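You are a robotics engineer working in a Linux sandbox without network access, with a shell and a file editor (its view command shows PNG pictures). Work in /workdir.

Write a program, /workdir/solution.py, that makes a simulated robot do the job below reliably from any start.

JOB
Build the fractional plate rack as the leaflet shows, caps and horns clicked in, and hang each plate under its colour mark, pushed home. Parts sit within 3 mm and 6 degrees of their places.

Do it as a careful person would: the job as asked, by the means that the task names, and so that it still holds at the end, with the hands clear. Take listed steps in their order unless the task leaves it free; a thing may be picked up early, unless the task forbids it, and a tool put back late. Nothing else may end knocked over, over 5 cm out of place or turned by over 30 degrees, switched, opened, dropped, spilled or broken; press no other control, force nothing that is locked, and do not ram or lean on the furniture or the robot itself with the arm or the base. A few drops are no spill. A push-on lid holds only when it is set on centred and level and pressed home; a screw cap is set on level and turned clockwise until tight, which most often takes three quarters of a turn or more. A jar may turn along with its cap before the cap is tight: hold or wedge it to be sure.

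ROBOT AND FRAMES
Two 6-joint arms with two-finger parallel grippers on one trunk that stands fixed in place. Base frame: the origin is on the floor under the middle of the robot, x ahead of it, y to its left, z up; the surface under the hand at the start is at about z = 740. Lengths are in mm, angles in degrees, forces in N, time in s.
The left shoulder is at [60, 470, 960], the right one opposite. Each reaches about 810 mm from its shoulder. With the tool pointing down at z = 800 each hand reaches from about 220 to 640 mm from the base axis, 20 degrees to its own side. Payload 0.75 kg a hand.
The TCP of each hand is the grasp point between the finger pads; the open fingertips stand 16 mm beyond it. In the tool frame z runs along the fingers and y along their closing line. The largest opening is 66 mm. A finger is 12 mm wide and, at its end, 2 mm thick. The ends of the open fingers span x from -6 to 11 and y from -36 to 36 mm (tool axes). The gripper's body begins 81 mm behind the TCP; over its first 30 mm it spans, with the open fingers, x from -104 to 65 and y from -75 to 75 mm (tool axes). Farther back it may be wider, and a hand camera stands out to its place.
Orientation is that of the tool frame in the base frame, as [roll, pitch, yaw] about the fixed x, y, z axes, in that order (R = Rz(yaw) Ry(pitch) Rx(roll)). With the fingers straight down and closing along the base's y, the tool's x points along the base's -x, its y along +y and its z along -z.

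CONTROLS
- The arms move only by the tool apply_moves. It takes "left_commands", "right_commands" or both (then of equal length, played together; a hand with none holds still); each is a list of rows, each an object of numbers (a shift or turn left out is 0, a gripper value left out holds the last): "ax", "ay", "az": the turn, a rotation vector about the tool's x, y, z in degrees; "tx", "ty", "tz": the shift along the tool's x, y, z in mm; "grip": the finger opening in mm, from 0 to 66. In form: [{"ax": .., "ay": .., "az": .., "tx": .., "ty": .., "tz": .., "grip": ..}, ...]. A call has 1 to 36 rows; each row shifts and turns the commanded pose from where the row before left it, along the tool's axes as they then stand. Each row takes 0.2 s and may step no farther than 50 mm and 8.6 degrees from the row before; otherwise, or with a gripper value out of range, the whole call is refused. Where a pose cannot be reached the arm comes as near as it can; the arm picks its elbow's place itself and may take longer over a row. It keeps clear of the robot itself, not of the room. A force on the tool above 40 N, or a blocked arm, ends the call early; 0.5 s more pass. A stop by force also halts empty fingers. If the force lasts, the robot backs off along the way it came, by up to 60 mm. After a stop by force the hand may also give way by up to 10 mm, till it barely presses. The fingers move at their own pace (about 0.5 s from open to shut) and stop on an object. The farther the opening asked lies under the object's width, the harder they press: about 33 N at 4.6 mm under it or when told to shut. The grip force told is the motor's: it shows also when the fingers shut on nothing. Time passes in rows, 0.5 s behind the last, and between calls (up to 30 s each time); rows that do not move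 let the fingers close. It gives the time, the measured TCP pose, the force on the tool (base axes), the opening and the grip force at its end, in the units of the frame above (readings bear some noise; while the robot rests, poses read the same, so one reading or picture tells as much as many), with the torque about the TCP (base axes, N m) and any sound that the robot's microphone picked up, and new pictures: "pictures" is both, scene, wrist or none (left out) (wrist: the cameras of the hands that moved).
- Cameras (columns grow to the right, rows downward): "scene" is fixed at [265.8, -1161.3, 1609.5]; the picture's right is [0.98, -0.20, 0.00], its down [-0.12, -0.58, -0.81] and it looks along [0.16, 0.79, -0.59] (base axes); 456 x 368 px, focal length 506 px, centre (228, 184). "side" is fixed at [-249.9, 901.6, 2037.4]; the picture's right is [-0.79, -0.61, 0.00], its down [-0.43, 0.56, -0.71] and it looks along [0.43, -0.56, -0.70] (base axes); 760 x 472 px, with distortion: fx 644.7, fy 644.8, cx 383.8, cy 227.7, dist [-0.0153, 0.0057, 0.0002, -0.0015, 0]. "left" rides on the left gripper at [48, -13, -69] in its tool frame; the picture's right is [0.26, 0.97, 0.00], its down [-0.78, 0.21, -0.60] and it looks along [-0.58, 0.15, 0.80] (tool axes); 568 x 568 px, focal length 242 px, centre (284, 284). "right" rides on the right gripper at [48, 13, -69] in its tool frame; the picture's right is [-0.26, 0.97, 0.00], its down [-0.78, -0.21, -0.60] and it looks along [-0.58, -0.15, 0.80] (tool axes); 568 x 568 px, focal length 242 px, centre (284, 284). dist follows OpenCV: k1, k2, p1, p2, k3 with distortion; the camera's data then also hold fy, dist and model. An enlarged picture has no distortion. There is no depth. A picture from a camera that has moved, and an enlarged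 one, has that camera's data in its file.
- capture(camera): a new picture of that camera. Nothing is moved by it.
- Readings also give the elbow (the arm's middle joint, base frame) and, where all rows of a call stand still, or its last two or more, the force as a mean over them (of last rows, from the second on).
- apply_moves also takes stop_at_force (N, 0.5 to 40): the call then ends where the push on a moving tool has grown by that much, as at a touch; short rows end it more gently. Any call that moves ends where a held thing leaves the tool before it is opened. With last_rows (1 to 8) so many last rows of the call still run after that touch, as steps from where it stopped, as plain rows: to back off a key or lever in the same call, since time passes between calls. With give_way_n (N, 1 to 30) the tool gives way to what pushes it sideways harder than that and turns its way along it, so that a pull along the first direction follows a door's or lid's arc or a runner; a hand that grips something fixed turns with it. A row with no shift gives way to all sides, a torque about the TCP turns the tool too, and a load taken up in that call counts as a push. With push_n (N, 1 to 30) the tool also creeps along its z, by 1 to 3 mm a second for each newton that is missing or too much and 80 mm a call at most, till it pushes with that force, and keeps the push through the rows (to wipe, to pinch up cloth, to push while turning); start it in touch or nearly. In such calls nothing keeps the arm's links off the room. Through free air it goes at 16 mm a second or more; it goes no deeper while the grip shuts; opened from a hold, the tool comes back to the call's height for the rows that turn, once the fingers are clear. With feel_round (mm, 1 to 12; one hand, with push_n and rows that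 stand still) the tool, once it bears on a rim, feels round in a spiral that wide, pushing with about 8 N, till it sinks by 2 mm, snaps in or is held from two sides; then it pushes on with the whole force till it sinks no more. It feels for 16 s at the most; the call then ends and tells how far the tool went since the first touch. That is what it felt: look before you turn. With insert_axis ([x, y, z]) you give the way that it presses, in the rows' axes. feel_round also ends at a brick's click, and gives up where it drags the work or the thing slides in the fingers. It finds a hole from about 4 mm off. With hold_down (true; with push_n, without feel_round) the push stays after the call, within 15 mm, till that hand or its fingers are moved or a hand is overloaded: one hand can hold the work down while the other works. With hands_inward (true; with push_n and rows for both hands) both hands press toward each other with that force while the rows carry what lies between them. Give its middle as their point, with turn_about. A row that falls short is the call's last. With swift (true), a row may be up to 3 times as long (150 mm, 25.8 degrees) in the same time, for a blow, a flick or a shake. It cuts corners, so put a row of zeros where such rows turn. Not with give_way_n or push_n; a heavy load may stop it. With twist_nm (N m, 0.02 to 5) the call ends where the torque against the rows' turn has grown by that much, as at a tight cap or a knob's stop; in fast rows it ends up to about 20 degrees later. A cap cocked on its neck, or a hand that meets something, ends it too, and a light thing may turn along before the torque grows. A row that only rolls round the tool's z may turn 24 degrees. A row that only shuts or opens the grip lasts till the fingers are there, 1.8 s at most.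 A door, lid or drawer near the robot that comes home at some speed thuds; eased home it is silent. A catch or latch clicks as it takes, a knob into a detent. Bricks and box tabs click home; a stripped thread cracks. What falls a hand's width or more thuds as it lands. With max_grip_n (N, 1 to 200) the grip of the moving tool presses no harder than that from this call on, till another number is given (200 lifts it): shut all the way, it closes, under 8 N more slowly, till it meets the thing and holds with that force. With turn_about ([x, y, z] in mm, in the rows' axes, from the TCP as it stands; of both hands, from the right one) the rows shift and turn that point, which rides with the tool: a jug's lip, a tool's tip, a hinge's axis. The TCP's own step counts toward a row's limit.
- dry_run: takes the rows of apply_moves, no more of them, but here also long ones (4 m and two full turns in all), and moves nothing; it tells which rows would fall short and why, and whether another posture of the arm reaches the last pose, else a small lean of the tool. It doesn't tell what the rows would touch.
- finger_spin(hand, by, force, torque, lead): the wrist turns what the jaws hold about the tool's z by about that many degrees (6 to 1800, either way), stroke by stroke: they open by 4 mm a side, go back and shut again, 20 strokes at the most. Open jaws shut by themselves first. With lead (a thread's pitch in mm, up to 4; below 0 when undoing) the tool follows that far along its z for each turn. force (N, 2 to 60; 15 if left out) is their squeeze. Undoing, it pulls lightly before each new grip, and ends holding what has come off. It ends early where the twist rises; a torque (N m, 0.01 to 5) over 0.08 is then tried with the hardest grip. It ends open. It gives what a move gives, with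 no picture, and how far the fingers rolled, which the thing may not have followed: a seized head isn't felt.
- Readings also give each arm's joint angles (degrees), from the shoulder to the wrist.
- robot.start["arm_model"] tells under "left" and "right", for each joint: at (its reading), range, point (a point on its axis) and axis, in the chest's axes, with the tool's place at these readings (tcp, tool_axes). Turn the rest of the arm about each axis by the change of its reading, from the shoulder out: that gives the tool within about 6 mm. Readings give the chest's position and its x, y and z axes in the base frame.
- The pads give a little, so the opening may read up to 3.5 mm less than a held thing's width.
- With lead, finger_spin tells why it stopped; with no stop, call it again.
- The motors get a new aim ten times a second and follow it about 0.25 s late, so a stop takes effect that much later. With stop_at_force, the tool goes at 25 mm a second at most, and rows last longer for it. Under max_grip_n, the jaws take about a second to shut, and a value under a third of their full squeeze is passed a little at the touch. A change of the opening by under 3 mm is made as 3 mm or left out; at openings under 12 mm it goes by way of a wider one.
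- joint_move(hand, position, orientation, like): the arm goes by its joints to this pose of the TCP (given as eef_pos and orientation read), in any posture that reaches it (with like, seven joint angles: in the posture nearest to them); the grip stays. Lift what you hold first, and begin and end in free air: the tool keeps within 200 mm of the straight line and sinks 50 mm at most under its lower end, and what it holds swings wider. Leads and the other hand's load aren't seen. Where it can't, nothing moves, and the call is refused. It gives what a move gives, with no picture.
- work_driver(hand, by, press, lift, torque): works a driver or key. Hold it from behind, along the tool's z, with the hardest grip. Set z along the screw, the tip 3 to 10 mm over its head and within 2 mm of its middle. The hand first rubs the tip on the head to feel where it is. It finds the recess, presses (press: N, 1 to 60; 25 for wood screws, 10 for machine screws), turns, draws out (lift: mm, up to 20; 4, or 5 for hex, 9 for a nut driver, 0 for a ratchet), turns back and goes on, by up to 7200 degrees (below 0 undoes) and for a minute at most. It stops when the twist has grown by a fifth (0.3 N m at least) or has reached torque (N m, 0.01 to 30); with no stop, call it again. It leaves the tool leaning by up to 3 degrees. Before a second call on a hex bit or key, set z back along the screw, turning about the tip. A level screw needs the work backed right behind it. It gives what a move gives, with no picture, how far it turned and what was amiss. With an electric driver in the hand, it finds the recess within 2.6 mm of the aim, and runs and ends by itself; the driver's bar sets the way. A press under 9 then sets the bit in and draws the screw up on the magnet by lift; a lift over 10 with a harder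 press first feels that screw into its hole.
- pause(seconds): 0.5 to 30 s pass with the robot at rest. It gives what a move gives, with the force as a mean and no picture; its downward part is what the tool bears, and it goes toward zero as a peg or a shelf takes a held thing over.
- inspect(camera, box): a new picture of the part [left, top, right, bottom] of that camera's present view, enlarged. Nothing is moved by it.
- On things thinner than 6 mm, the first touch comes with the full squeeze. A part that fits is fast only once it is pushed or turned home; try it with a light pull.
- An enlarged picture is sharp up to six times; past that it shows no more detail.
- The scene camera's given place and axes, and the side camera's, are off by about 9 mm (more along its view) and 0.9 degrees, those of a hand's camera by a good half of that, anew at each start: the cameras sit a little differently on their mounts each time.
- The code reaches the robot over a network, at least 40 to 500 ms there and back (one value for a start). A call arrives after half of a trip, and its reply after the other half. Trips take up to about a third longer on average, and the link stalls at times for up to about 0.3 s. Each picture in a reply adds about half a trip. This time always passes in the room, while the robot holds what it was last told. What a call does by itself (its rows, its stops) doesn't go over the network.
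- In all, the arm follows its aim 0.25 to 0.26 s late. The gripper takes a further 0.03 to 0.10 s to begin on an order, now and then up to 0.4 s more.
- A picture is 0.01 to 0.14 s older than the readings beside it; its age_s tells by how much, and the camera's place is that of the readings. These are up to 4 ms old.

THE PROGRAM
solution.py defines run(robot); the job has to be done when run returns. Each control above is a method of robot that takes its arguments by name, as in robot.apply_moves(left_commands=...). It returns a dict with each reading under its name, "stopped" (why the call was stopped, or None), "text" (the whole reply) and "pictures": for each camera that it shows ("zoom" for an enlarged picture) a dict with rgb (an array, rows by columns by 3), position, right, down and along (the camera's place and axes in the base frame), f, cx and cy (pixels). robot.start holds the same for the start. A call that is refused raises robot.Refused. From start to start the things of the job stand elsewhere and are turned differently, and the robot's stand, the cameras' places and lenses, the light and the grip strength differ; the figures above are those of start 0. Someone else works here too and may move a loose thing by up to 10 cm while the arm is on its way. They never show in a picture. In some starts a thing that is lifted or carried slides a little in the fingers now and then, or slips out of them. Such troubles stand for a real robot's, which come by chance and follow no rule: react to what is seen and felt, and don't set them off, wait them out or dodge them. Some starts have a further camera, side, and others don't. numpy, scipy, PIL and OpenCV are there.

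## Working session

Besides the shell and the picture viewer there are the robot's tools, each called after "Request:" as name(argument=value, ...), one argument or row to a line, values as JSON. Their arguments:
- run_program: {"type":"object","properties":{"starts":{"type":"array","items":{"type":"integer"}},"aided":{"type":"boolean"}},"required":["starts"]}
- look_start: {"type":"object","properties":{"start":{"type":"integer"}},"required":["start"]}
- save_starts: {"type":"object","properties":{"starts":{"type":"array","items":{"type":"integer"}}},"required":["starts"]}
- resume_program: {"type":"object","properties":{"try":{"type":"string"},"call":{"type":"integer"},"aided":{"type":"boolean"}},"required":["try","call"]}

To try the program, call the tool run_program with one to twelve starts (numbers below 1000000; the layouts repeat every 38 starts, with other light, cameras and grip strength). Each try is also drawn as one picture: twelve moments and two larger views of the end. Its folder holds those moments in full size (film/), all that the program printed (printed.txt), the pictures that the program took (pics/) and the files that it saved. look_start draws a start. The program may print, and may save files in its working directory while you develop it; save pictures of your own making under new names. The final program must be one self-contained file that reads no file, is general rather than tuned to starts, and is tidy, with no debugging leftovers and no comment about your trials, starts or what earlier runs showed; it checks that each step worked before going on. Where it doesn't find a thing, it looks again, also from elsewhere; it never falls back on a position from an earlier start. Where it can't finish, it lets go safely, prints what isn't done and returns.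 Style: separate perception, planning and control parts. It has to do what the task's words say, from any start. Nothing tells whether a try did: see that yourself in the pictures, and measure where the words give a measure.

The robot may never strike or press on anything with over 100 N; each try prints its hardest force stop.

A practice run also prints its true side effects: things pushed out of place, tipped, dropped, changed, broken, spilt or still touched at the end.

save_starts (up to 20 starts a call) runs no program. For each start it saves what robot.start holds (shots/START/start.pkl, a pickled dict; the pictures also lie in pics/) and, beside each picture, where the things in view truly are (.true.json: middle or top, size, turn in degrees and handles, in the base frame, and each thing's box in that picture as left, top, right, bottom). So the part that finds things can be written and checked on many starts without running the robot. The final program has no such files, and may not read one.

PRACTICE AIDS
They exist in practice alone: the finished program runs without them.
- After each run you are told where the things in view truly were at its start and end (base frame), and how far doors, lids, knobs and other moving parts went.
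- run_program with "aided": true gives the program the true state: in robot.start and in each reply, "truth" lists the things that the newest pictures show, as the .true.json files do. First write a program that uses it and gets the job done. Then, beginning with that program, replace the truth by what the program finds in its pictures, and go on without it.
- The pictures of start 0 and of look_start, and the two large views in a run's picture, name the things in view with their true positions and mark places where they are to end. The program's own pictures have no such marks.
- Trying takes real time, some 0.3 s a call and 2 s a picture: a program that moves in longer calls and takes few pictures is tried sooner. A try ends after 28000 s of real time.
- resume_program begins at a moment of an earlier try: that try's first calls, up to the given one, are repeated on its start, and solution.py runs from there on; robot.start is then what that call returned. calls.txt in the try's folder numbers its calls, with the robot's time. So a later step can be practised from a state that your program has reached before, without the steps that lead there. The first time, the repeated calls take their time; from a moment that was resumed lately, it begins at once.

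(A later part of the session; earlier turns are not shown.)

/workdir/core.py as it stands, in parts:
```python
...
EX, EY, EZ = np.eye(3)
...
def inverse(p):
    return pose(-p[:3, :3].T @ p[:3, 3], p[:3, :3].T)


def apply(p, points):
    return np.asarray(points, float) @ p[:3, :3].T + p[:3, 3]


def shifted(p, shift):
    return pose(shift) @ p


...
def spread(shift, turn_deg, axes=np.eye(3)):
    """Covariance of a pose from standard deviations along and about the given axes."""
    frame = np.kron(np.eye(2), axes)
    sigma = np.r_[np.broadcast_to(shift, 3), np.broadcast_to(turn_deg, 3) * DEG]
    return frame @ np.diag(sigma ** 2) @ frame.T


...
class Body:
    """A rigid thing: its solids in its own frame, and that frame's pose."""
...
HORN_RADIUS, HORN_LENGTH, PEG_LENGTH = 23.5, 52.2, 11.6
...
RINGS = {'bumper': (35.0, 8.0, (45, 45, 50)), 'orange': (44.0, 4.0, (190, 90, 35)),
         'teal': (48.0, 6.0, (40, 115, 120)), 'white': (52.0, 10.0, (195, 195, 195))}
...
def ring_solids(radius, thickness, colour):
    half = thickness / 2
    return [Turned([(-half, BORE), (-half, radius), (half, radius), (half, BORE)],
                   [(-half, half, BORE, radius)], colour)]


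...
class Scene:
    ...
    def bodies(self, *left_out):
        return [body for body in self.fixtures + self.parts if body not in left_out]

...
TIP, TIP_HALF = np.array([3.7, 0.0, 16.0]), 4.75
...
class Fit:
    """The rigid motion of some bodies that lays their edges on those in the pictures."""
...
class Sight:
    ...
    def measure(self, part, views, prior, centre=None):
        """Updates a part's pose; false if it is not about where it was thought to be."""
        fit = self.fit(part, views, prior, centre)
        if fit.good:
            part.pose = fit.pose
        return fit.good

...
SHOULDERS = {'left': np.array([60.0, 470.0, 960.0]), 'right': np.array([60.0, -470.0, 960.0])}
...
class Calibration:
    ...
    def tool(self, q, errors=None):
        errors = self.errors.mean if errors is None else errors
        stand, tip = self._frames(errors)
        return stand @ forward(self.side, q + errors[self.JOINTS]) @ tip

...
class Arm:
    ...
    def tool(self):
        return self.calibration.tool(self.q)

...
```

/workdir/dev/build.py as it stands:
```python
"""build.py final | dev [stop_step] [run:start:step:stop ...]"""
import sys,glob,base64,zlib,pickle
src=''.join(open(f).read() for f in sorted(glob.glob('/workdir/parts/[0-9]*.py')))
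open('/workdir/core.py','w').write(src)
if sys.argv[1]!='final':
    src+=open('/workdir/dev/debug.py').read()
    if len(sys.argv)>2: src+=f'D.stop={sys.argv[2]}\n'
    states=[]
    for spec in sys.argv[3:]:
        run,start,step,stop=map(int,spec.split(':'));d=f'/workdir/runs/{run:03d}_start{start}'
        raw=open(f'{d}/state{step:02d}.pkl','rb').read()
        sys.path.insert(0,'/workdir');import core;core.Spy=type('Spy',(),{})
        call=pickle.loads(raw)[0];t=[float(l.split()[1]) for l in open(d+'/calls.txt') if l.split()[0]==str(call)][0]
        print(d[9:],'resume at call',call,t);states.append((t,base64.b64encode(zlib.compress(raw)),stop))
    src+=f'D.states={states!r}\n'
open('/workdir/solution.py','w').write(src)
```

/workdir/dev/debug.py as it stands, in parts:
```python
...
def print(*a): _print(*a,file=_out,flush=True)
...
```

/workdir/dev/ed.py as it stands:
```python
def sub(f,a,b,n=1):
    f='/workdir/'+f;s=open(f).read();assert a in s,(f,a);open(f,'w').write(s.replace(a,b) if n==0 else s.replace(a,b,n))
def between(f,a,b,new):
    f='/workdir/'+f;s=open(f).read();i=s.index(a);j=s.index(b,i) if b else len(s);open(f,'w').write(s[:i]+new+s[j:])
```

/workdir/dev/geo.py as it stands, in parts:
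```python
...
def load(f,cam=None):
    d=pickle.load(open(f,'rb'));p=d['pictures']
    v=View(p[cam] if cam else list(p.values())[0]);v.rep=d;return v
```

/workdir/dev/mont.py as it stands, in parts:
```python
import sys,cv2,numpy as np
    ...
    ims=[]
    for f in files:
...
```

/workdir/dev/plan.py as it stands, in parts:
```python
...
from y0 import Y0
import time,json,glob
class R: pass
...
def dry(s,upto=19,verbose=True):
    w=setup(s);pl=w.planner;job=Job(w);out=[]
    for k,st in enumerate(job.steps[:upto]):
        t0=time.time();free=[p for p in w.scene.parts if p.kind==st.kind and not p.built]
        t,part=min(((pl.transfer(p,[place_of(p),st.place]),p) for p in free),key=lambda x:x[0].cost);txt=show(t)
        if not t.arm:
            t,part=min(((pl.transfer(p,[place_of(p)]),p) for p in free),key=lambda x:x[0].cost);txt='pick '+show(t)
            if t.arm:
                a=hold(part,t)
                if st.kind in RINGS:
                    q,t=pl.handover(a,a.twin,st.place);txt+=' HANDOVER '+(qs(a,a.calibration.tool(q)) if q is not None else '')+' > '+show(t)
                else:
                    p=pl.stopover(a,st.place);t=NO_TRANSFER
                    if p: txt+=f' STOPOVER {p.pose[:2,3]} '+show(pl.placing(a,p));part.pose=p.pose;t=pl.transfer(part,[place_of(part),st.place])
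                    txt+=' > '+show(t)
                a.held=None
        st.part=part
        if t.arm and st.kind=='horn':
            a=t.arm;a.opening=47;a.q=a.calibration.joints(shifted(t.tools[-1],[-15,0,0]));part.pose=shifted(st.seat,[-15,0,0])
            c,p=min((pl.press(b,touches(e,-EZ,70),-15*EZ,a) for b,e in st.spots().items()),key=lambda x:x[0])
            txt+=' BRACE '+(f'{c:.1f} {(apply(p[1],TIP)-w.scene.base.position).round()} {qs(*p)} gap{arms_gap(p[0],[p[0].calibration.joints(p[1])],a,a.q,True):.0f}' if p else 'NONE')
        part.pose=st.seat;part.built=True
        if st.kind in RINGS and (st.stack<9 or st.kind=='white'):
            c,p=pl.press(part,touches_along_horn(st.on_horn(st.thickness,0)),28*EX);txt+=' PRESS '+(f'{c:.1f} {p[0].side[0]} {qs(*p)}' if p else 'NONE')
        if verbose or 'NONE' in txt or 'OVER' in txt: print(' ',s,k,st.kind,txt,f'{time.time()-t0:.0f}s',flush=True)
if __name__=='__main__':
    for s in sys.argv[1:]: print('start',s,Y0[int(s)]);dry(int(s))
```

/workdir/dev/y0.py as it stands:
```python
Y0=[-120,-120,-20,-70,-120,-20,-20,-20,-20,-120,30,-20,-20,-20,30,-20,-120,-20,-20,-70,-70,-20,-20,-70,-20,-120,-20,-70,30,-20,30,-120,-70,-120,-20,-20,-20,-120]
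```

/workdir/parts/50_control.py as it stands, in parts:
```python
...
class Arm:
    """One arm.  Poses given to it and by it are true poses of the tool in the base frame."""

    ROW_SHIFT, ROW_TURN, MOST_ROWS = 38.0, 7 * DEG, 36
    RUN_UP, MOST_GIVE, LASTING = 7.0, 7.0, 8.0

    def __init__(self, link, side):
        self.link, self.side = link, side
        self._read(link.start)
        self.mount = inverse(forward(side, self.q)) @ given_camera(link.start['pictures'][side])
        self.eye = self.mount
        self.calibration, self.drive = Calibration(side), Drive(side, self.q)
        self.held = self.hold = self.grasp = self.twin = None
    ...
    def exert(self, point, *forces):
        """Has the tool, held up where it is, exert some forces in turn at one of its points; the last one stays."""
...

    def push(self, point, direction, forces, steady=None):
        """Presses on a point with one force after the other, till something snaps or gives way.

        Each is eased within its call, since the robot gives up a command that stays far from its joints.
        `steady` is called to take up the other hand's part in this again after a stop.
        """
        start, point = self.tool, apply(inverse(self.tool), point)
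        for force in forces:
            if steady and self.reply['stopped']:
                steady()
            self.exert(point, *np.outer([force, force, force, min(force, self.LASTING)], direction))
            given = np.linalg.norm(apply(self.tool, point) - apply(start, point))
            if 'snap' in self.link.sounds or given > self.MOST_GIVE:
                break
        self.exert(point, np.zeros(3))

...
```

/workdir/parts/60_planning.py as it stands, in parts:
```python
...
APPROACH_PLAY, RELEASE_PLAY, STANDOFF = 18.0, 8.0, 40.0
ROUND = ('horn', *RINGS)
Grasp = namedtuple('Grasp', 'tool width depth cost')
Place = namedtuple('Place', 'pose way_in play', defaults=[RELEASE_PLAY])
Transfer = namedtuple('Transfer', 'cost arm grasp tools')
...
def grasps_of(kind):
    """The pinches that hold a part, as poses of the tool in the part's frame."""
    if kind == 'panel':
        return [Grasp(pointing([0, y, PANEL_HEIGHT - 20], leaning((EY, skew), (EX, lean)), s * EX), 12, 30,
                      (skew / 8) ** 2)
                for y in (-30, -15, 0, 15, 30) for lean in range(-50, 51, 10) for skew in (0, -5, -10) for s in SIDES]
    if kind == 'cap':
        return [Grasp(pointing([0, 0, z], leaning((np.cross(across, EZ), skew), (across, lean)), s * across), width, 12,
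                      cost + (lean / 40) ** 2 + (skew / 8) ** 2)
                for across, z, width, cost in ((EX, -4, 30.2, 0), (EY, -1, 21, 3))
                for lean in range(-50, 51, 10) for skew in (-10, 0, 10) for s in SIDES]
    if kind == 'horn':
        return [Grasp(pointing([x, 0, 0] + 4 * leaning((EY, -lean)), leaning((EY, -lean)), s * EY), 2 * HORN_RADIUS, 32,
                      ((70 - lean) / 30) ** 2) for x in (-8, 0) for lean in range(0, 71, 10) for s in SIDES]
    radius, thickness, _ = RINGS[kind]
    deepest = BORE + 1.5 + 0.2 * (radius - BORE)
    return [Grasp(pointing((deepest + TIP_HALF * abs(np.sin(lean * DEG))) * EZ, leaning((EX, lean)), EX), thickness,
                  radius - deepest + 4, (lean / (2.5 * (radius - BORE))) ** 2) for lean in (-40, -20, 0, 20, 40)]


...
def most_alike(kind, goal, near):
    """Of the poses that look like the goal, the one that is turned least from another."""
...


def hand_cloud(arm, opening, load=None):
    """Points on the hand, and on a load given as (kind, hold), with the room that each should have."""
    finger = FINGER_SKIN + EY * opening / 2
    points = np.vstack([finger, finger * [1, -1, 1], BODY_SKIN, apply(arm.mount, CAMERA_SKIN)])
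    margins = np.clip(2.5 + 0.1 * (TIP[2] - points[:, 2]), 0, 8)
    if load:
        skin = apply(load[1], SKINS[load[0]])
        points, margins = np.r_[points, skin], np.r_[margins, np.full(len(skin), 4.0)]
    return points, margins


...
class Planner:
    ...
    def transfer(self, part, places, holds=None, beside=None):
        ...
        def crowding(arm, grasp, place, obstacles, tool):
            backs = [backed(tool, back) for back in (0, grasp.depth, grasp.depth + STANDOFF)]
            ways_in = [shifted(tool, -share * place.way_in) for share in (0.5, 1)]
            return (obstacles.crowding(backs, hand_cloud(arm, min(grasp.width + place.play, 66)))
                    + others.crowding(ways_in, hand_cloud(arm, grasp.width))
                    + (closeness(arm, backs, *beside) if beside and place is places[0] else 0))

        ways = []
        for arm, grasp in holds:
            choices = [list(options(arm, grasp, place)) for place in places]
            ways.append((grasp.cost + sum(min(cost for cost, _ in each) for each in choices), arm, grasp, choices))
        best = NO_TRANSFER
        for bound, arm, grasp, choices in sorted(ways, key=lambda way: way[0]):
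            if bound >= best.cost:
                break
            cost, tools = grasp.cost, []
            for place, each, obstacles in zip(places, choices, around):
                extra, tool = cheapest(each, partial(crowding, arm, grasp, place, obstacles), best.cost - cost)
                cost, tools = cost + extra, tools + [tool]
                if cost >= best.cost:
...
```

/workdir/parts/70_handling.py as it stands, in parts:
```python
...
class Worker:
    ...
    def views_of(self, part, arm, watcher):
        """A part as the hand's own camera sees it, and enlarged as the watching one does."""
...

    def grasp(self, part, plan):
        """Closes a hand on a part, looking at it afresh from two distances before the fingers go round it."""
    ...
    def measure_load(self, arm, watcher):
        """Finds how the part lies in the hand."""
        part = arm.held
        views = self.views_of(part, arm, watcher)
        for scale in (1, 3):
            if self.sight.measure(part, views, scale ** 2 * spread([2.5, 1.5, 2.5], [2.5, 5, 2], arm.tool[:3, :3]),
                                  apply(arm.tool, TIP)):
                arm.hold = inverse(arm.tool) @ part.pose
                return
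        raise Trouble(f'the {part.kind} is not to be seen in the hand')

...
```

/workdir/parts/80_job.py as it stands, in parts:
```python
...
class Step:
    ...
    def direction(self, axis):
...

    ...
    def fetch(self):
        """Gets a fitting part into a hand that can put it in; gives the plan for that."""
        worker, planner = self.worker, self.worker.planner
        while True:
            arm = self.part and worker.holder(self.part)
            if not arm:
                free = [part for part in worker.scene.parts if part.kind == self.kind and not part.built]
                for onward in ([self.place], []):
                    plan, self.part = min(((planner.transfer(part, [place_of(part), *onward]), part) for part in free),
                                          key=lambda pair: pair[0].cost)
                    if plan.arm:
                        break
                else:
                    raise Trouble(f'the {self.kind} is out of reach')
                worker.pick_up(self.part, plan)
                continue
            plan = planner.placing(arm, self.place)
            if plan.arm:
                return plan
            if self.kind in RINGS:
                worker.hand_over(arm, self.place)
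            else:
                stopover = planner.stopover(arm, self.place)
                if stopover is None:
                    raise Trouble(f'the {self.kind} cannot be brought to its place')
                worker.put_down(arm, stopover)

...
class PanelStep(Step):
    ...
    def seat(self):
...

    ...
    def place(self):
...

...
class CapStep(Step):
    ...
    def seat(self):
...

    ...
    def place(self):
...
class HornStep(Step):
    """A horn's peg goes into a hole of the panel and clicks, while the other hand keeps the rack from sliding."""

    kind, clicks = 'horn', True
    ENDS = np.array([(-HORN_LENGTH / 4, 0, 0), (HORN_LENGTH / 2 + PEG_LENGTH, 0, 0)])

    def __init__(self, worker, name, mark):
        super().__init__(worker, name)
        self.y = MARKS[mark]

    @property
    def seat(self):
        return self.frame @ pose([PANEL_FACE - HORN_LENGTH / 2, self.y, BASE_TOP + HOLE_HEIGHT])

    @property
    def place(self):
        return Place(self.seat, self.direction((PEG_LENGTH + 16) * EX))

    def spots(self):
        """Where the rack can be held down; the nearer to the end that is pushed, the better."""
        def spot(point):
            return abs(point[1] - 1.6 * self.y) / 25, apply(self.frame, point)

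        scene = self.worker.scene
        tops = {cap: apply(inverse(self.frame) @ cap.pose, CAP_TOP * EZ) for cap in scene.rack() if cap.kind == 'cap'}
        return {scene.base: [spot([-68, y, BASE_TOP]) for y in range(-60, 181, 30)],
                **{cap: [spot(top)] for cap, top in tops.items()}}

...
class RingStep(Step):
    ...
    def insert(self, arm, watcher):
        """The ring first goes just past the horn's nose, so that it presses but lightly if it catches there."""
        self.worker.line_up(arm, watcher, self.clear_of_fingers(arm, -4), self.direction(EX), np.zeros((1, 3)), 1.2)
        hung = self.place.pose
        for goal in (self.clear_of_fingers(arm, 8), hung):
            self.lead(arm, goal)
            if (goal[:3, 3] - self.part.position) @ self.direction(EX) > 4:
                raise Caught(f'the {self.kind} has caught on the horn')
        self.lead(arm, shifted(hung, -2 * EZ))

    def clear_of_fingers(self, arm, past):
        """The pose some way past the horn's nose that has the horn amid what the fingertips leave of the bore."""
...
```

Request:
resume_program(
  try="020_start2",
  call=141,
  aided=true,
)

```text
start 2: the program ran to its end; ended at 525 s after 145 calls; force stops 0; side effects: pr horn1 is still touched; picture: runs/021_start2/film.png
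truly, at the start (base frame, mm): plywood back panel middle [595.0, -20.0, 796.0], turned -90.0 degrees; rubber bumper middle [415.0, -412.0, 779.0], turned -90.0 degrees; orange eighth-kilo plate middle [415.0, 243.0, 788.0], turned -90.0 degrees; orange eighth-kilo plate middle [487.0, 243.0, 788.0], turned -90.0 degrees; orange eighth-kilo plate middle [451.0, 363.0, 788.0], turned -90.0 degrees; orange eighth-kilo plate middle [523.0, 363.0, 788.0], turned -90.0 degrees; rubber bumper middle [451.0, -412.0, 779.0], turned -90.0 degrees; teal quarter-kilo plate middle [451.0, 242.0, 792.0], turned -90.0 degrees; teal quarter-kilo plate middle [559.0, 242.0, 792.0], turned -90.0 degrees; teal quarter-kilo plate middle [415.0, 362.0, 792.0], turned -90.0 degrees; teal quarter-kilo plate middle [559.0, 362.0, 792.0], turned -90.0 degrees; rubber bumper middle [487.0, -411.0, 779.0], turned -90.0 degrees; white half-kilo plate middle [523.0, 242.0, 796.0], turned -90.0 degrees; white half-kilo plate middle [487.0, 362.0, 796.0], turned -90.0 degrees; channel cap middle [327.0, -202.0, 747.0], turned 48.0 degrees; channel cap middle [484.0, -283.0, 747.0], turned 16.0 degrees
truly, at the end (base frame, mm): plywood back panel middle [490.0, -21.0, 802.0], turned -90.0 degrees; rubber bumper middle [415.0, -412.0, 779.0], turned -90.0 degrees; orange eighth-kilo plate middle [415.0, 243.0, 788.0], turned -90.0 degrees; orange eighth-kilo plate middle [487.0, 243.0, 788.0], turned -90.0 degrees; orange eighth-kilo plate middle [451.0, 363.0, 788.0], turned -90.0 degrees; orange eighth-kilo plate middle [523.0, 363.0, 788.0], turned -90.0 degrees; rubber bumper middle [451.0, -412.0, 779.0], turned -90.0 degrees; teal quarter-kilo plate middle [451.0, 242.0, 792.0], turned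 -90.0 degrees; teal quarter-kilo plate middle [559.0, 242.0, 792.0], turned -90.0 degrees; teal quarter-kilo plate middle [415.0, 362.0, 792.0], turned -90.0 degrees; teal quarter-kilo plate middle [559.0, 362.0, 792.0], turned -90.0 degrees; rubber bumper middle [487.0, -411.0, 779.0], turned -90.0 degrees; white half-kilo plate middle [523.0, 242.0, 796.0], turned -90.0 degrees; white half-kilo plate middle [487.0, 362.0, 796.0], turned -90.0 degrees; channel cap middle [490.0, -187.0, 850.0], turned 90.0 degrees; channel cap middle [490.0, 147.0, 850.0], turned 90.0 degrees
CRASH Trouble('the horn under the orange mark could not be put in') 286
```

Request:
resume_program(
  try="020_start10",
  call=211,
  aided=true,
)

```text
start 10: the program ran to its end; ended at 394 s after 27 calls; force stops 1, the hardest at 40 N; side effects: pr horn0 is still touched; pr bumper0 is still touched; picture: runs/022_start10/film.png
truly, at the start (base frame, mm): plywood back panel middle [595.0, 30.0, 796.0], turned -90.0 degrees; rubber bumper middle [415.0, -362.0, 779.0], turned -90.0 degrees; orange eighth-kilo plate middle [415.0, 293.0, 788.0], turned -90.0 degrees; orange eighth-kilo plate middle [487.0, 293.0, 788.0], turned -90.0 degrees; orange eighth-kilo plate middle [451.0, 413.0, 788.0], turned -90.0 degrees; orange eighth-kilo plate middle [523.0, 413.0, 788.0], turned -90.0 degrees; rubber bumper middle [451.0, -362.0, 779.0], turned -90.0 degrees; teal quarter-kilo plate middle [451.0, 292.0, 792.0], turned -90.0 degrees; teal quarter-kilo plate middle [559.0, 292.0, 792.0], turned -90.0 degrees; teal quarter-kilo plate middle [415.0, 412.0, 792.0], turned -90.0 degrees; teal quarter-kilo plate middle [559.0, 412.0, 792.0], turned -90.0 degrees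; rubber bumper middle [487.0, -361.0, 779.0], turned -90.0 degrees; white half-kilo plate middle [523.0, 292.0, 796.0], turned -90.0 degrees; white half-kilo plate middle [487.0, 412.0, 796.0], turned -90.0 degrees; channel cap middle [325.0, -221.0, 747.0], turned 142.0 degrees; channel cap middle [429.0, -254.0, 747.0], turned -170.0 degrees
truly, at the end (base frame, mm): plywood back panel middle [491.0, 29.0, 802.0], turned -90.0 degrees; rubber bumper middle [434.0, 141.0, 809.0], turned -124.0 degrees; orange eighth-kilo plate middle [415.0, 293.0, 788.0], turned -90.0 degrees; orange eighth-kilo plate middle [487.0, 293.0, 788.0], turned -90.0 degrees; orange eighth-kilo plate middle [451.0, 413.0, 788.0], turned -90.0 degrees; orange eighth-kilo plate middle [523.0, 413.0, 788.0], turned -90.0 degrees; rubber bumper middle [451.0, -362.0, 779.0], turned -90.0 degrees; teal quarter-kilo plate middle [451.0, 292.0, 792.0], turned -90.0 degrees; teal quarter-kilo plate middle [559.0, 292.0, 792.0], turned -90.0 degrees; teal quarter-kilo plate middle [415.0, 412.0, 792.0], turned -90.0 degrees; teal quarter-kilo plate middle [559.0, 412.0, 792.0], turned -90.0 degrees; rubber bumper middle [487.0, -361.0, 779.0], turned -90.0 degrees; white half-kilo plate middle [523.0, 292.0, 796.0], turned -90.0 degrees; white half-kilo plate middle [487.0, 412.0, 796.0], turned -90.0 degrees; channel cap middle [490.0, -137.0, 850.0], turned -89.0 degrees; channel cap middle [490.0, 197.0, 850.0], turned -91.0 degrees
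CRASH Trouble('the left arm stopped in row 6 (left hand): the force on the tool passed its limit at 40 N (the readings are from after the stop); the command 238
```

```bash
cd /workdir && dev/lg 21 155 200 2 | cut -c1-190; echo;  dev/lg 22 218 240 10 | grep -v '^ \|^Trace\|^core\|^Dur\|^$'| cut -c1-190
```

```text
156 meas horn q0.66/409 d[1.1 -0.3 0.1 0.1 -0.1 0.2] at [-53.3 110.8 67.8] r[38.3 -0.2 0.1] 
157 r move 6 err [-0.1 -0.4 -1.4 0.1 0. -0.1] F[-8.6 -14.9 2.4] g46.3
158 r move 0 err [0. -0.4 -1.1 -0.2 -0.1 -0.1] F[-8.8 -14.8 1.8] g46.3
158 touch plan left [-0. 167. 118.6] [0. -0.5 -0.9] [-1. 0. -0.] q [-28 36 79 -29 59 -9]
159 l move 220 err [-3.4 0.8 -6.2 0.4 1. 0.1] F[-10.1 6.6 -0.1] g0.0
161 l move 9 err [0.7 -1.2 0.2 -0.4 -0.1 -0.3] F[2.2 -0.1 3.6] g0.0
162 l touch 14 err [0.5 -0.9 2.3 -0.2 -0.2 -0.1] F[1.8 2.1 6.9] g0.0
163 l push 18 moved [0. 0.1 -0.1 -0.2 0.2 0.1] F[-5.5 2.4 22.5] g0.0
164 r touch 15 err [-0.7 0.1 -0.6 0.1 -0.1 0.1] F[-9.9 -15. 2.1] g46.3
165 r push 17 moved [1.1 -0.2 1. 0. 0.2 -0.4] F[-13.4 -10. -0.6] g46.3
166 TEXT stopped in row 4 (right hand): the arm was blocked; the commanded pose is now the measured one
166 r push 21 moved [-0.7 0.3 -0.1 -0.2 0.3 0.1] F[1.7 2.7 -0.4] g46.3
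167 l push 18 moved [0.1 0.2 0.1 -0. -0.1 0.1] F[1.3 -0.4 23.] g0.0
168 TEXT stopped in row 6 (right hand): the arm was blocked; the commanded pose is now the measured one
168 r push 25 moved [0. 0.1 -0.2 0.4 0.3 -0.2] F[1.3 1.6 -1.2] g46.3
169 l push 18 moved [0.1 0.2 0.2 -0. -0.1 0.] F[0.2 -0.2 21.2] g0.0
170 TEXT stopped in row 5 (right hand): the arm was blocked; the commanded pose is now the measured one
170 r push 29 moved [0. -0.1 -0.4 0.3 0.1 -0.3] F[0.4 2. 1.] g46.3
171 l push 0 moved [1.2 1.7 30.7 1. -1.3 -0.4] F[1.6 0.1 -5.8] g0.0
171 l move 31 err [2.1 0.9 1.4 -0.3 -0.5 0.1] F[1.6 0.1 -5.8] g0.0
172 r move 29 err [-0.9 3.5 5.2 0.5 -0.3 0.] F[8.9 16.7 -6.9] g46.3
174 rack q0.73/845 d[-0.4 -0.1 -0. -0. -0. -0.] at [0. 0. 0.] [0. 0. 0.] 
the horn under the orange mark: the horn has not clicked in
174 carry 2.4 right w47.0 q[59 56 56 -28 31 86] z[0.5 0.4 -0.8]
175 l move 360 err [-2.9 -0.7 0.6 -0.6 -0.1 -0.] F[5.4 -0.9 2.9] g0.0
176 r move 7 err [2.1 -0.7 1.3 0.1 0.2 -0.1] F[8. 16. -6.4] g46.3
177 l move 319 err [1.4 0.2 -1.6 0.6 -0.5 0.2] F[0.2 2.1 2.7] g66.0
179 meas horn q0.62/412 d[-0.1 -0.1 0. -0. 0.2 -0.2] at [-56.9 111.1 70.6] r[40. -0.2 -0.4] 
180 r move 9 err [-0.9 -0.3 0.7 -0. -0.3 0.1] F[-6.9 -14. 1.9] g46.3
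180 touch plan left [-0. 167. 118.6] [0. -0.5 -0.9] [-1. 0. -0.] q [-28 36 79 -28 58 -9]
181 l move 223 err [-0.4 0.5 -2.7 0.4 0.6 0.4] F[-9. 6. 0.7] g0.0
183 l move 12 err [1.1 -0.3 0.2 -0. -0.1 -0.1] F[2.3 0. 3.6] g0.0
184 l touch 14 err [0.2 -0.3 2.2 0. -0.2 0.1] F[2.6 -0.1 5.7] g0.0
185 l push 18 moved [0. 0.2 -0.1 -0.2 0.1 -0.1] F[-3.2 1.3 21.9] g0.0
186 r touch 15 err [-1.1 0.2 -0.1 -0.1 0.2 -0.1] F[-9.3 -14.2 2.8] g46.3
187 r push 17 moved [1.3 -0.4 0.4 0.3 0.3 -0.2] F[-5.7 5.6 -1.7] g46.3
188 TEXT stopped in row 4 (right hand): the arm was blocked; the commanded pose is now the measured one
188 r push 21 moved [-0.4 0.2 0.1 -0.2 -0.1 0.4] F[1.5 1.7 -0.1] g46.3
189 l push 18 moved [0.1 0.3 0.1 -0.2 0.1 0.] F[-4.6 3.1 21.5] g0.0
190 TEXT stopped in row 6 (right hand): the arm was blocked; the commanded pose is now the measured one
190 r push 25 moved [0.1 -0.2 -0.2 0.2 0.5 0.1] F[1.4 2.6 -0.7] g46.3
191 l push 18 moved [0.1 0.3 0.2 -0.3 0.1 -0.1] F[-0.9 1.1 21.2] g0.0
192 TEXT stopped in row 5 (right hand): the arm was blocked; the commanded pose is now the measured one
192 r push 29 moved [0.1 -0.4 -0.3 0.1 -0.3 -0.1] F[-0.6 -0.9 0.3] g46.3
193 l push 0 moved [-0.9 -0.2 28.1 1.5 -0.9 -0.4] F[0.1 0.9 -5.6] g0.0
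193 l move 28 err [-0.3 -0.2 -1.2 -0.1 0.1 -0.] F[0.1 0.9 -5.6] g0.0
194 r move 28 err [-0.7 1.7 0.7 -0.1 0.4 0.] F[9. 14.9 -7.] g46.3
196 rack q0.73/865 d[-0.1 -0. -0. -0. -0. 0.1] at [0. 0. 0.] [0. 0. 0.] 
the horn under the orange mark: the horn has not clicked in
196 carry 2.5 right w47.0 q[59 56 56 -28 31 86] z[0.5 0.4 -0.7]
197 l move 360 err [-2.9 -0.2 -0.5 -0.8 -0.4 0.1] F[6.1 -1.4 1.7] g0.0
198 r move 2 err [0.9 -0.9 -0.5 0.4 0.1 -0.1] F[6.4 11. -5.8] g46.3
199 l move 317 err [2.5 1.5 -0.5 0.6 -0.6 0.3] F[0.8 0.5 2.2] g66.0

218 r grip 0 -> 7.2 30.2N
219 r move 79 err [-0.1 -1.3 -0.7 -0.1 0.1 -0.3] F[-0.4 0.9 -5.3] g7.2
220 r move 326 err [0.1 -1.1 -1.6 -0.4 -0.3 0.4] F[-4.4 -8.1 -0.3] g7.2
221 meas bumper q0.82/96 d[0.5 0.6 0.4 1.2 -0.8 0.3] at [-113.3 -56.4 174.4] r[24. -11.3 -1.2] err [0.7 1.6 1.4] yaw -88.0 tilt 101 
221 tip radii [28.3 28.2]
221 grasp bumper 1.5 left w8.0 q[-39 32 106 -109 55 -29] z[-0. -1. -0.2]
222 l move 94 err [-1.2 0.1 -2.8 0.4 0. -0.5] F[-6.1 4.4 3.9] g25.9
223 meas bumper q0.85/112 d[0. -2.4 0.1 0. 0.4 -0.2] at [-113.3 -58.7 174.4] r[23.9 -10.9 -1.5] err [0.7 -1.7 0.4] yaw -88.0 tilt 101 
223 tip radii [27.7 26.8]
224 l move 38 err [-1. 0.2 -1.5 -0.2 0.4 0.3] F[-6.4 5.5 3.4] g25.9
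225 meas bumper q0.81/145 d[0.1 -0.1 -0.1 -0. -0. -0.] at [-113.2 -58.9 174.3] r[24. -11. -1.5] err [0.8 -2.9 0.3] yaw -88.0 tilt 101 
225 tip radii [27.8 26.9]
226 l move 10 err [0.7 0.2 0.2 -0.2 0.1 0.1] F[-5.2 7.1 2.6] g25.9
227 l grip 0 -> 7.2 30.1N
228 r grip 16.0 -> 16.2 0.0N
229 r move 49 err [1.4 -0.7 -0.3 -0.1 -0.3 -0.3] F[0.8 1.4 -4.7] g16.2
229 carry 0.1 left w8.0 q[-40 41 67 3 73 50] z[-0. 0. -1.]
230 r move 393 err [-1.7 0.6 -0.9 1. -0.2 0.2] F[5.7 1. 2.2] g16.2
231 l move 145 err [-1.2 -0.1 -2.5 0.2 0.6 -0.] F[-7.1 7.7 0.6] g7.2
232 r move 508 err [1.2 -2.4 -3.3 -0.6 -0.2 -0.2] F[-1.5 -9.8 0.7] g65.9
234 meas bumper q0.69/438 d[1. 0.3 2.5 1. -1.1 -0.2] at [-71.3 113.1 68.9] r[0.3 136.3 116.6] err [2.7 2.1 -0.1] yaw -93.0 tilt 91 
234 tip radii [26.5 25.2]
235 l move 7 err [0.2 0.9 -1.9 -0.1 -0.2 0.1] F[-8.9 6.4 0.9] g7.2
236 l move 3 err [-1.1 -0.7 0.8 -0.1 -0.1 -0.2] F[-7.9 6.9 1.] g7.2
237 l touch 10 err [-2.5 -0.3 -1.1 0.4 0.4 -0.3] F[-10.9 8.7 0.9] g7.2
238 TEXT stopped in row 6 (left hand): the force on the tool passed its limit at 40 N (the readings are from after the stop); the commanded pose is now the measured one
238 cpu 5
```

View /workdir/runs/022_start10/d234_bumper.jpg

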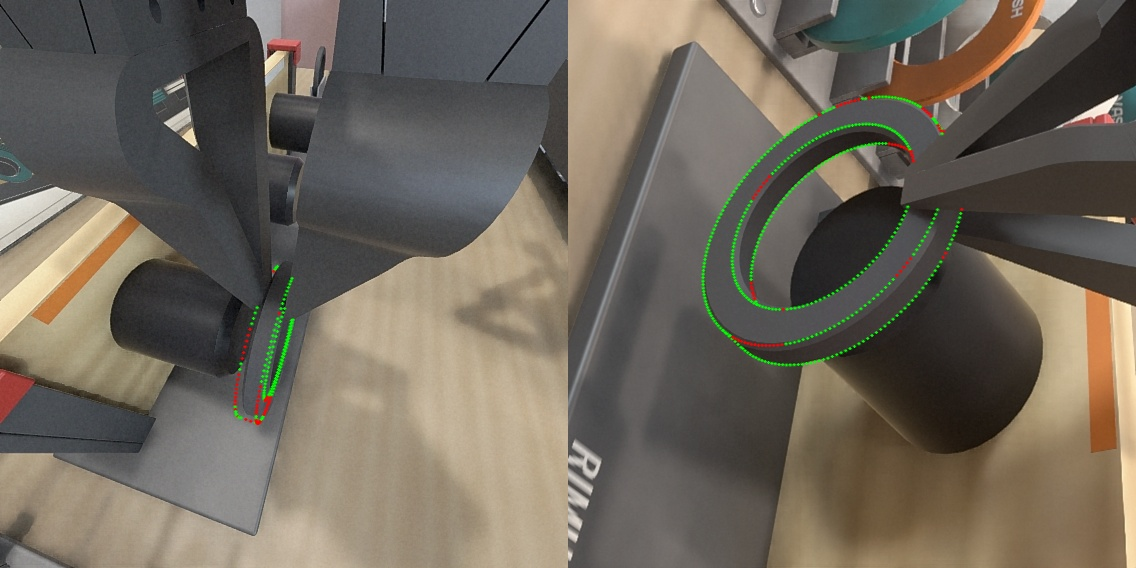

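```bash
cd /workdir && ls runs/022_start10/view*; grep -h 'bear' runs/022_start10/log.txt | tail -4; cat > dev/dims.py <<'EOF'
from g import *
import core
for n in (215,217,223,234):
    try: part,views,a,k,scene,truth=pickle.load(open(f'/workdir/runs/022_start10/view{n}.pkl','rb'))
    except FileNotFoundError: continue
    part=[p for p in scene.parts if np.allclose(p.pose,part.pose)][0]
    print(n,[t for t in truth if 'bumper' in t['name']][0])
    for R,t in ((35,8),(34.6,8),(35.4,8),(35,7.4)):
        row=[]
        for bore in (24.4,24.8,25.2,25.6,26,26.4):
            core.BORE=bore;b=Body('bumper',ring_solids(R,t,(45,45,50)),part.pose)
            f=Fit(views,[b],b.position,spread(2,2),scene.bodies(part));row.append(f'{f.quality:.2f}{f.twist[:3].round(1)}')
        print(R,t,*row)
EOF
./py dev/dims.py
```

```text
runs/022_start10/view213.pkl
runs/022_start10/view216.pkl
runs/022_start10/view221.pkl
runs/022_start10/view223.pkl
runs/022_start10/view225.pkl
runs/022_start10/view234.pkl
[223 363s]    bear left q0.80/379 [ 0.2  0.2  0.2 -0.  -0.   0.1]
[225 365s]    bear left q0.78/371 [-0.1  0.2  0.1 -0.  -0.   0.1]
[233 386s]    bear left q0.77/411 [-1.1 -0.6  0.3  0.2  0.   0. ]
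[234 386s]    bear right q0.61/949 [-1.1 -1.  -0.3  0.3  0.1 -0.2]
223 {'name': 'rubber bumper', 'centre': [376.0, -27.0, 914.0], 'size': [70.0, 70.0, 8.0], 'yaw': -88.0, 'tilt': 101, 'foot_top_z': [867.0, 961.0]}
35 8 0.84[-0.  -0.2 -0.1] 0.84[-0.  -0.2 -0.1] 0.84[-0.  -0.2 -0.1] 0.85[-0.  -0.3 -0.1] 0.85[-0.  -0.3 -0.1] 0.85[-0.  -0.3 -0.1]
34.6 8 0.84[-0.   0.2  0.3] 0.84[-0.   0.2  0.3] 0.85[-0.   0.2  0.3] 0.85[-0.   0.2  0.3] 0.85[-0.   0.2  0.3] 0.85[-0.   0.2  0.3]
35.4 8 0.83[-0.  -0.8 -0.4] 0.83[-0.  -0.8 -0.4] 0.83[-0.  -0.8 -0.4] 0.84[-0.  -0.8 -0.4] 0.83[-0.  -0.8 -0.5] 0.84[-0.  -0.8 -0.4]
35 7.4 0.83[ 0.  -0.1 -0.1] 0.83[ 0.  -0.1 -0.1] 0.83[ 0. -0. -0.] 0.84[ 0.  -0.  -0.1] 0.83[ 0. -0. -0.] 0.84[ 0. -0. -0.]
234 {'name': 'rubber bumper', 'centre': [416.0, 141.0, 809.0], 'size': [70.0, 70.0, 8.0], 'yaw': -93.0, 'tilt': 91, 'foot_top_z': [768.0, 851.0]}
35 8 0.55[-1.  -0.3  0.6] 0.55[-0.7  0.  -0.3] 0.57[-0.8 -0.3  0.3] 0.61[-0.8 -0.5  0.5] 0.68[ 0.  0. -0.] 0.69[-0.  -0.   0.1]
34.6 8 0.56[-0.6  0.1 -0.7] 0.60[-0.6 -0.1 -0.6] 0.64[-0.6 -0.5 -0.2] 0.68[-0.7 -0.8  0.2] 0.70[-0.9 -1.   0.5] 0.68[-0.8 -1.   0.4]
35.4 8 0.55[-1.1 -0.3  0.9] 0.55[-1.1 -0.3  1. ] 0.54[-1.  -0.3  1. ] 0.55[ 0.1  0.7 -0.3] 0.59[ 0.2  0.5 -0.2] 0.62[0.2 0.4 0. ]
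35 7.4 0.57[-0.9 -0.3  0.4] 0.59[-1.  -0.5  0.6] 0.62[-1.  -0.8  0.6] 0.67[-1.1 -0.9  0.8] 0.72[-0.3 -0.3  0.2] 0.68[-0.3 -0.3  0.3]
```

```bash
cd /workdir && for s in 0 3; do grep -h 'meas \(bumper\|orange\|teal\|white\)' runs/020_start$s/log.txt | sed -E 's/ +/ /g; s/\[ /[/g; s/ \]/]/g; s/ sd\[[^]]*\]//; s/ r\[[^]]*\]//; s/^\[([0-9]+) [0-9]+s\] meas/\1/' | awk '{split($0,a,"at \\["); split(a[2],p," "); if (p[1]<-8 && p[1]>-80 && p[3]+0>60 && p[3]+0<75) print}' | cut -c1-140 | head -32; done
```

```text
221 bumper q0.61/483 d[-1.2 -1.1 0.9 -2.4 -2. 0.4] at [-74.4 106.9 63.3] err [0.6 -0.1 0.3] yaw 90.0 tilt 89 
240 bumper q0.69/319 d[4. -0. 1. -0. -1.3 1.6] at [-10.4 111.9 67.3] err [-0.4 -0.1 0.3] yaw 90.0 tilt 89 
251 bumper q0.64/468 d[-0.6 -0.8 0.6 -1.5 -0.9 1.1] at [-74.1 -6.5 66.] err [-0.1 -1.5 1.] yaw 90.0 tilt 90 
268 bumper q0.73/297 d[4.3 0.1 1.1 0. -1.2 1.1] at [-9.9 -0.7 67.4] err [0.1 -0.7 0.4] yaw 90.0 tilt 89 
279 bumper q0.67/444 d[-0.1 -0.1 0.3 -0.2 -0.2 0.7] at [-73.3 -114.9 70.3] err [-0.3 -0.9 0.3] yaw 90.0 tilt 90 
296 bumper q0.72/303 d[4. 0.8 1.3 0. -1.4 1.2] at [-10. -112.6 67.6] err [-0. -0.6 0.6] yaw 90.0 tilt 89 
308 orange q0.75/562 d[-0. 0.5 2.2 0.6 -0.8 -0.1] at [-71.3 115.4 67.3] err [-0.3 -0.6 0.3] yaw -90.0 tilt 91 
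326 orange q0.77/371 d[4.3 -0.7 0.3 0. -0.5 0.9] at [-16.2 111.1 66.6] err [-0.2 -0.9 0.6] yaw -90.0 tilt 91 
338 orange q0.77/524 d[-1.1 0.6 1.2 0.2 -0.8 0.] at [-72.2 113.9 66.5] err [-0.2 -0.1 0.5] yaw -90.0 tilt 91 
355 orange q0.73/309 d[4.5 0. -0.3 0. -0.9 0.8] at [-20. 111.9 66.] err [0. -0.1 -0.] yaw -90.0 tilt 91 
367 orange q0.79/509 d[0.7 0.1 1.6 -1. -0.3 -0.1] at [-69.6 112.6 70.3] err [-0.6 -0.4 1.3] yaw -90.0 tilt 90 
385 orange q0.78/309 d[-3.1 -1.2 -0.4 0. -0.9 0.4] at [-23.6 110.6 65.9] err [0.4 -1.4 -0.1] yaw -90.0 tilt 91 
397 orange q0.79/512 d[-0.6 0.3 0.8 0.1 -0.6 -0.] at [-71.1 114.1 67.5] err [-0.1 -0.9 0.5] yaw -90.0 tilt 90 
414 orange q0.75/333 d[4.2 -0.8 0.3 0. -1.3 -0.] at [-28.2 111.1 66.6] err [-0.2 -0.9 0.6] yaw -90.0 tilt 91 
426 teal q0.77/543 d[-0.3 -0.8 -4.4 1.1 -0.4 1.1] at [-71.4 0.3 60.5] err [-0.4 -0.7 0.5] yaw -90.0 tilt 90 
437 teal q0.77/557 d[0.1 0.8 -4. 4.2 -0.3 0.3] at [-75.1 2.5 60.3] err [-0.1 -1.5 0.3] yaw -90.0 tilt 90 
455 teal q0.68/374 d[-3.6 -0.2 0.3 0. -0.6 0.7] at [-16.9 -0.9 66.6] err [0.1 -0.9 0.6] yaw -90.0 tilt 91 
467 teal q0.80/481 d[0.2 1.3 1.9 -0.4 -0.5 1.3] at [-69.5 2. 64.4] err [0.5 -1. 0.4] yaw -89.0 tilt 90 
484 teal q0.77/329 d[8. 0.5 0.2 0. -1.1 0.3] at [-23.3 -0.3 66.5] err [-0.3 -0.3 0.5] yaw -90.0 tilt 91 
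497 teal q0.73/452 d[-0.1 0.6 2.3 -1.7 -1.1 0.4] at [-68.9 -1. 68.1] err [0.1 -1. 1.1] yaw -91.0 tilt 91 
515 teal q0.79/324 d[8. 0.2 -0.3 0. -1.1 0.1] at [-29.3 -0.6 66.] err [-0.3 -0.6 0.] yaw -90.0 tilt 91 
527 teal q0.72/433 d[-1. -0.1 -3.4 4.3 0. 0.2] at [-67.7 2.7 62.6] err [0.3 -0.3 0.6] yaw 90.0 tilt 90 
545 teal q0.76/338 d[-4.2 0. -0.3 0. -1.1 0.2] at [-35.4 -0.7 66.] err [-0.4 -0.7 0.] yaw 88.0 tilt 89 
569 white q0.79/463 d[0.9 1.4 -0.8 2.9 -0.6 -0.] at [-74.3 -109.9 66.1] err [0.7 -0.9 0.1] yaw -90.0 tilt 90 
578 white q0.78/466 d[0.1 0. 0.3 0.1 -0.2 -0.4] at [-74.3 -114. 70.4] err [0.7 -1. 0.4] yaw -90.0 tilt 90 
595 white q0.87/373 d[-4. 0.4 -0. 0. -1.1 0.5] at [-19. -112.9 66.3] err [-0. -0.9 0.3] yaw -91.0 tilt 91 
619 white q0.85/490 d[-1.2 0.5 -3.5 -1.6 -0.8 0.2] at [-76.9 -117.3 64.7] err [0.1 -1.3 0.7] yaw 93.0 tilt 89 
638 white q0.83/324 d[8.3 0.4 -0. 0. -0.8 -0.1] at [-28.8 -113. 66.3] err [0.2 -1. 0.3] yaw 92.0 tilt 89 
230 bumper q0.53/343 d[-0.3 -0.3 -0.1 -0.6 -1.1 1.6] at [-71. 109.3 64.3] err [1. -0.7 0.3] yaw -90.0 tilt 91 
250 bumper q0.69/308 d[4.3 -0.2 0.9 -0. -1.6 -1.4] at [-9.4 111.3 67.1] err [0.6 -0.7 0.1] yaw -90.0 tilt 91 
262 bumper q0.62/469 d[-0.1 -0.6 1.2 -0.8 -0.3 1.2] at [-74.9 -6. 64.8] err [0.1 -2. 0.8] yaw 90.0 tilt 92 
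280 bumper q0.67/315 d[4.9 -1.2 0.2 -0. -0.8 1.3] at [-8.6 -2.2 66.5] err [1.4 -3.2 -0.5] yaw 90.0 tilt 89 
291 bumper q0.61/447 d[0.1 -0.1 -0.8 -0.2 -0.1 0.6] at [-72.3 -117.3 67.6] err [0.7 -1.3 0.6] yaw 90.0 tilt 91 
308 bumper q0.68/316 d[3.8 1.4 1.5 -0. -1.2 1.6] at [-9.5 -112.2 67.8] err [0.5 -1.2 0.8] yaw 90.0 tilt 89 
318 bumper q0.67/310 d[3.7 1.5 1.4 -0. -1.3 1.8] at [-9.6 -112.1 67.7] err [0.4 -1.1 0.7] yaw 90.0 tilt 89 
328 bumper q0.68/310 d[3.8 1.5 1.4 -0. -1.3 1.9] at [-9.5 -112.2 67.7] err [0.5 -1.2 0.7] yaw 90.0 tilt 89 
339 bumper q0.68/308 d[0.1 1.4 1.3 -0. -1.3 1.9] at [-9.2 -112.2 67.6] err [0.8 -1.2 0.6] yaw 90.0 tilt 89 
349 bumper q0.68/308 d[7.8 1.6 1.5 -0. -1.2 1.8] at [-9.5 -112. 67.8] err [0.5 -1. 0.8] yaw 90.0 tilt 89 
```

```bash
cd /workdir && cat > /tmp/e5.py <<'EOF'
from ed import *
f='parts/60_planning.py'
sub(f,"Place = namedtuple('Place', 'pose way_in play', defaults=[RELEASE_PLAY])","Place = namedtuple('Place', 'pose way_in play sides', defaults=[RELEASE_PLAY, tuple(SHOULDERS)])")
sub(f,"for x in (-8, 0) for lean in range(0, 71, 10)","for x in (-8, 0, 12) for lean in range(0, 71, 10)")
sub(f,"((70 - lean) / 30) ** 2) for x","((70 - lean) / 30) ** 2 + abs(x + 8) / 50) for x")
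sub(f,"""        for arm, grasp in holds:
            choices =""","""        for arm, grasp in holds:
            if any(arm.side not in place.sides for place in places):
                continue
            choices =""")
sub(f,"def hand_cloud(","""def pinched(kind, grasp, hold):
    \"\"\"A part's pose in the tool's frame, shifted to where the shut fingers must have it.\"\"\"
    meant = hold @ inverse(most_alike(kind, inverse(grasp.tool), hold))
    return shifted(hold, ((TIP - apply(meant, TIP)) @ meant[:3, 1]) * meant[:3, 1])


def hand_cloud(""")
f='parts/70_handling.py'
sub(f,"""        views = self.views_of(part, arm, watcher)
        for scale in (1, 3):
            if self.sight.measure(part, views, scale ** 2 * spread([2.5, 1.5, 2.5], [2.5, 5, 2], arm.tool[:3, :3]),""","""        views = self.views_of(part, arm, watcher)
        part.pose = arm.tool @ pinched(part.kind, arm.grasp, arm.hold)
        for scale in (1, 3):
            if self.sight.measure(part, views, scale ** 2 * spread([2.5, 0.25, 2.5], [2.5, 5, 2], arm.tool[:3, :3]),""")
f='parts/80_job.py'
sub(f,"""        return Place(self.seat, self.direction((PEG_LENGTH + 16) * EX))""","""        \"\"\"An arm's waist can only push the horn home if that lies not too far to its side.\"\"\"
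        sides = [side for side, shoulder in SHOULDERS.items() if abs(self.seat[1, 3] - shoulder[1]) < self.WIDEST]
        return Place(self.seat, self.direction((PEG_LENGTH + 16) * EX), sides=sides)""")
sub(f,"    ENDS = np.array([(-HORN_LENGTH / 4, 0, 0), (HORN_LENGTH / 2 + PEG_LENGTH, 0, 0)])\n","    ENDS = np.array([(-HORN_LENGTH / 4, 0, 0), (HORN_LENGTH / 2 + PEG_LENGTH, 0, 0)])\n    WIDEST = 475.0\n")
sub(f,"            if self.kind in RINGS:\n                worker.hand_over","            if self.kind in ROUND:\n                worker.hand_over")
sub(f,"        for goal in (self.clear_of_fingers(arm, 8), hung):","        for goal in (*(self.clear_of_fingers(arm, past) for past in (4, 9, 14)), hung):")
f='dev/plan.py'
sub(f,"if st.kind in RINGS:\n                    q,t","if st.kind in ROUND:\n                    q,t")
sub(f,"print('start',s,Y0[int(s)]);dry(int(s))","print('start',s,Y0[int(s)]);dry(int(s),int(os.environ.get('UPTO',19)))")
sub(f,"import time,json,glob","import time,json,glob,os")
EOF
./py /tmp/e5.py && ./py dev/build.py dev 19 && (UPTO=6 ./py dev/plan.py 2 0 | grep horn & UPTO=6 ./py dev/plan.py 10 3 | grep horn ; wait)
```

```text
  2 3 horn 3.1 r w47 83,-14,37,35z0.3,0.0,-0.9 88,-20,45,59z0.3,0.0,-0.9 BRACE 9.8 [-68.  30.  15.] 85,-31,24,20z0.2,-0.5,-0.9 gap49 3s
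  2 4 horn pick 2.9 r w47 104,-81,32,89z0.6,-0.3,-0.7 HANDOVER 86,7,49,96z0.2,0.4,-0.9 > 5.3 l w47 98,-109,45,-1z0.0,-1.0,-0.3 84,35,43,-74z0.5,0.0,-0.9 BRACE 10.9 [-68. -30.  14.] 98,-93,38,15z0.8,0.2,-0.6 gap42 10s
  2 5 horn 3.2 r w47 99,40,31,-31z0.3,0.3,-0.9 71,-14,46,62z0.3,0.2,-0.9 BRACE 6.7 [  0. 167. 119.] 72,7,64,-42z0.2,0.0,-1.0 gap60 3s
  0 3 horn 3.2 r w47 94,39,39,-41z0.3,0.3,-0.9 108,-22,34,53z0.3,0.0,-0.9 BRACE 9.0 [-68.  30.  15.] 56,-14,36,-3z0.2,-0.5,-0.9 gap52 2s
  0 4 horn 3.2 r w47 98,40,33,-34z0.3,0.3,-0.9 67,-14,48,62z0.3,0.2,-0.9 BRACE 1.9 [  0. 167. 121.] 77,-53,49,-90z0.0,-0.7,-0.7 gap46 3s
  0 5 horn 3.2 r w47 93,-9,31,21z0.3,0.0,-0.9 86,-20,46,59z0.3,0.0,-0.9 BRACE 6.8 [  0. 167. 120.] 71,6,46,-52z0.3,-0.2,-0.9 gap61 2s
  10 3 horn 2.8 r w47 94,-45,31,60z0.5,-0.2,-0.9 85,-36,43,77z0.5,0.0,-0.9 BRACE 9.8 [-68.  60.  14.] 92,-6,32,3z0.2,-0.3,-1.0 gap53 3s
  10 4 horn pick 2.9 r w47 83,-1,32,30z0.3,0.2,-0.9 HANDOVER 86,7,49,96z0.2,0.4,-0.9 > 5.2 l w47 97,-129,67,24z0.0,-1.0,0.1 95,38,37,-75z0.5,0.0,-0.9 BRACE 10.5 [-68. -60.  14.] 85,-15,29,68z0.3,0.2,-0.9 gap48 9s
  10 5 horn pick 3.2 r w47 99,57,34,-40z0.3,0.5,-0.8 HANDOVER 87,7,49,141z0.2,0.4,-0.9 > 3.9 l w47 100,-117,62,-29z-0.1,-1.0,-0.1 74,62,57,-95z0.8,0.1,-0.6 BRACE 6.8 [   0. -167.  119.] 71,14,64,-17z0.0,0.3,-1.0 gap81 8s
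  3 3 horn 3.1 r w47 88,-12,34,29z0.3,0.0,-0.9 98,-21,39,56z0.3,0.0,-0.9 BRACE 9.2 [-68.  30.  15.] 73,-21,29,7z0.2,-0.5,-0.9 gap49 2s
  3 4 horn pick 3.0 r w47 97,40,35,-37z0.3,0.3,-0.9 HANDOVER 87,7,49,141z0.2,0.4,-0.9 > 4.0 l w47 100,-117,62,-29z-0.1,-1.0,-0.1 78,63,55,-97z0.8,0.1,-0.6 BRACE 12.4 [-68. -60.  13.] 90,-10,45,98z0.2,0.0,-1.0 gap24 10s
  3 5 horn 3.3 r w47 97,-7,28,16z0.3,0.0,-0.9 84,-14,39,60z0.3,0.2,-0.9 BRACE 6.8 [  0. 167. 119.] 73,-6,53,8z0.2,-0.3,-1.0 gap78 2s
```

```bash
cd /workdir && cat > /tmp/e6.py <<'EOF'
from ed import *
f='parts/50_control.py'
sub(f,"""            self.exert(point, *np.outer([force, force, force, min(force, self.LASTING)], direction))
""","""            full = self._bearable(apply(start, point), force * direction)
            self.exert(point, full, full, full, min(force, self.LASTING) * direction)
""")
sub(f,"    def push(self, point",'''    def _bearable(self, point, force):
        """A force at a point, with as much added sideways as keeps its torque within what the waist can give."""
        lever = point - SHOULDERS[self.side]
        torque = np.cross(lever, force)[2]
        return force - EY * (torque - np.clip(torque, -self.WAIST_TORQUE, self.WAIST_TORQUE)) / lever[0]

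    def push(self, point''')
sub(f,"    RUN_UP, MOST_GIVE, LASTING = 7.0, 7.0, 8.0","    RUN_UP, MOST_GIVE, LASTING, WAIST_TORQUE = 7.0, 7.0, 8.0, 9400.0")
f='parts/80_job.py'
sub(f,"range(-60, 181, 30)","range(-180, 181, 30)")
EOF
./py /tmp/e6.py && ./py dev/build.py dev 19 20:2:4:10 20:10:6:10
```

```text
runs/020_start2 resume at call 141 249.2
runs/020_start10 resume at call 211 337.5
```

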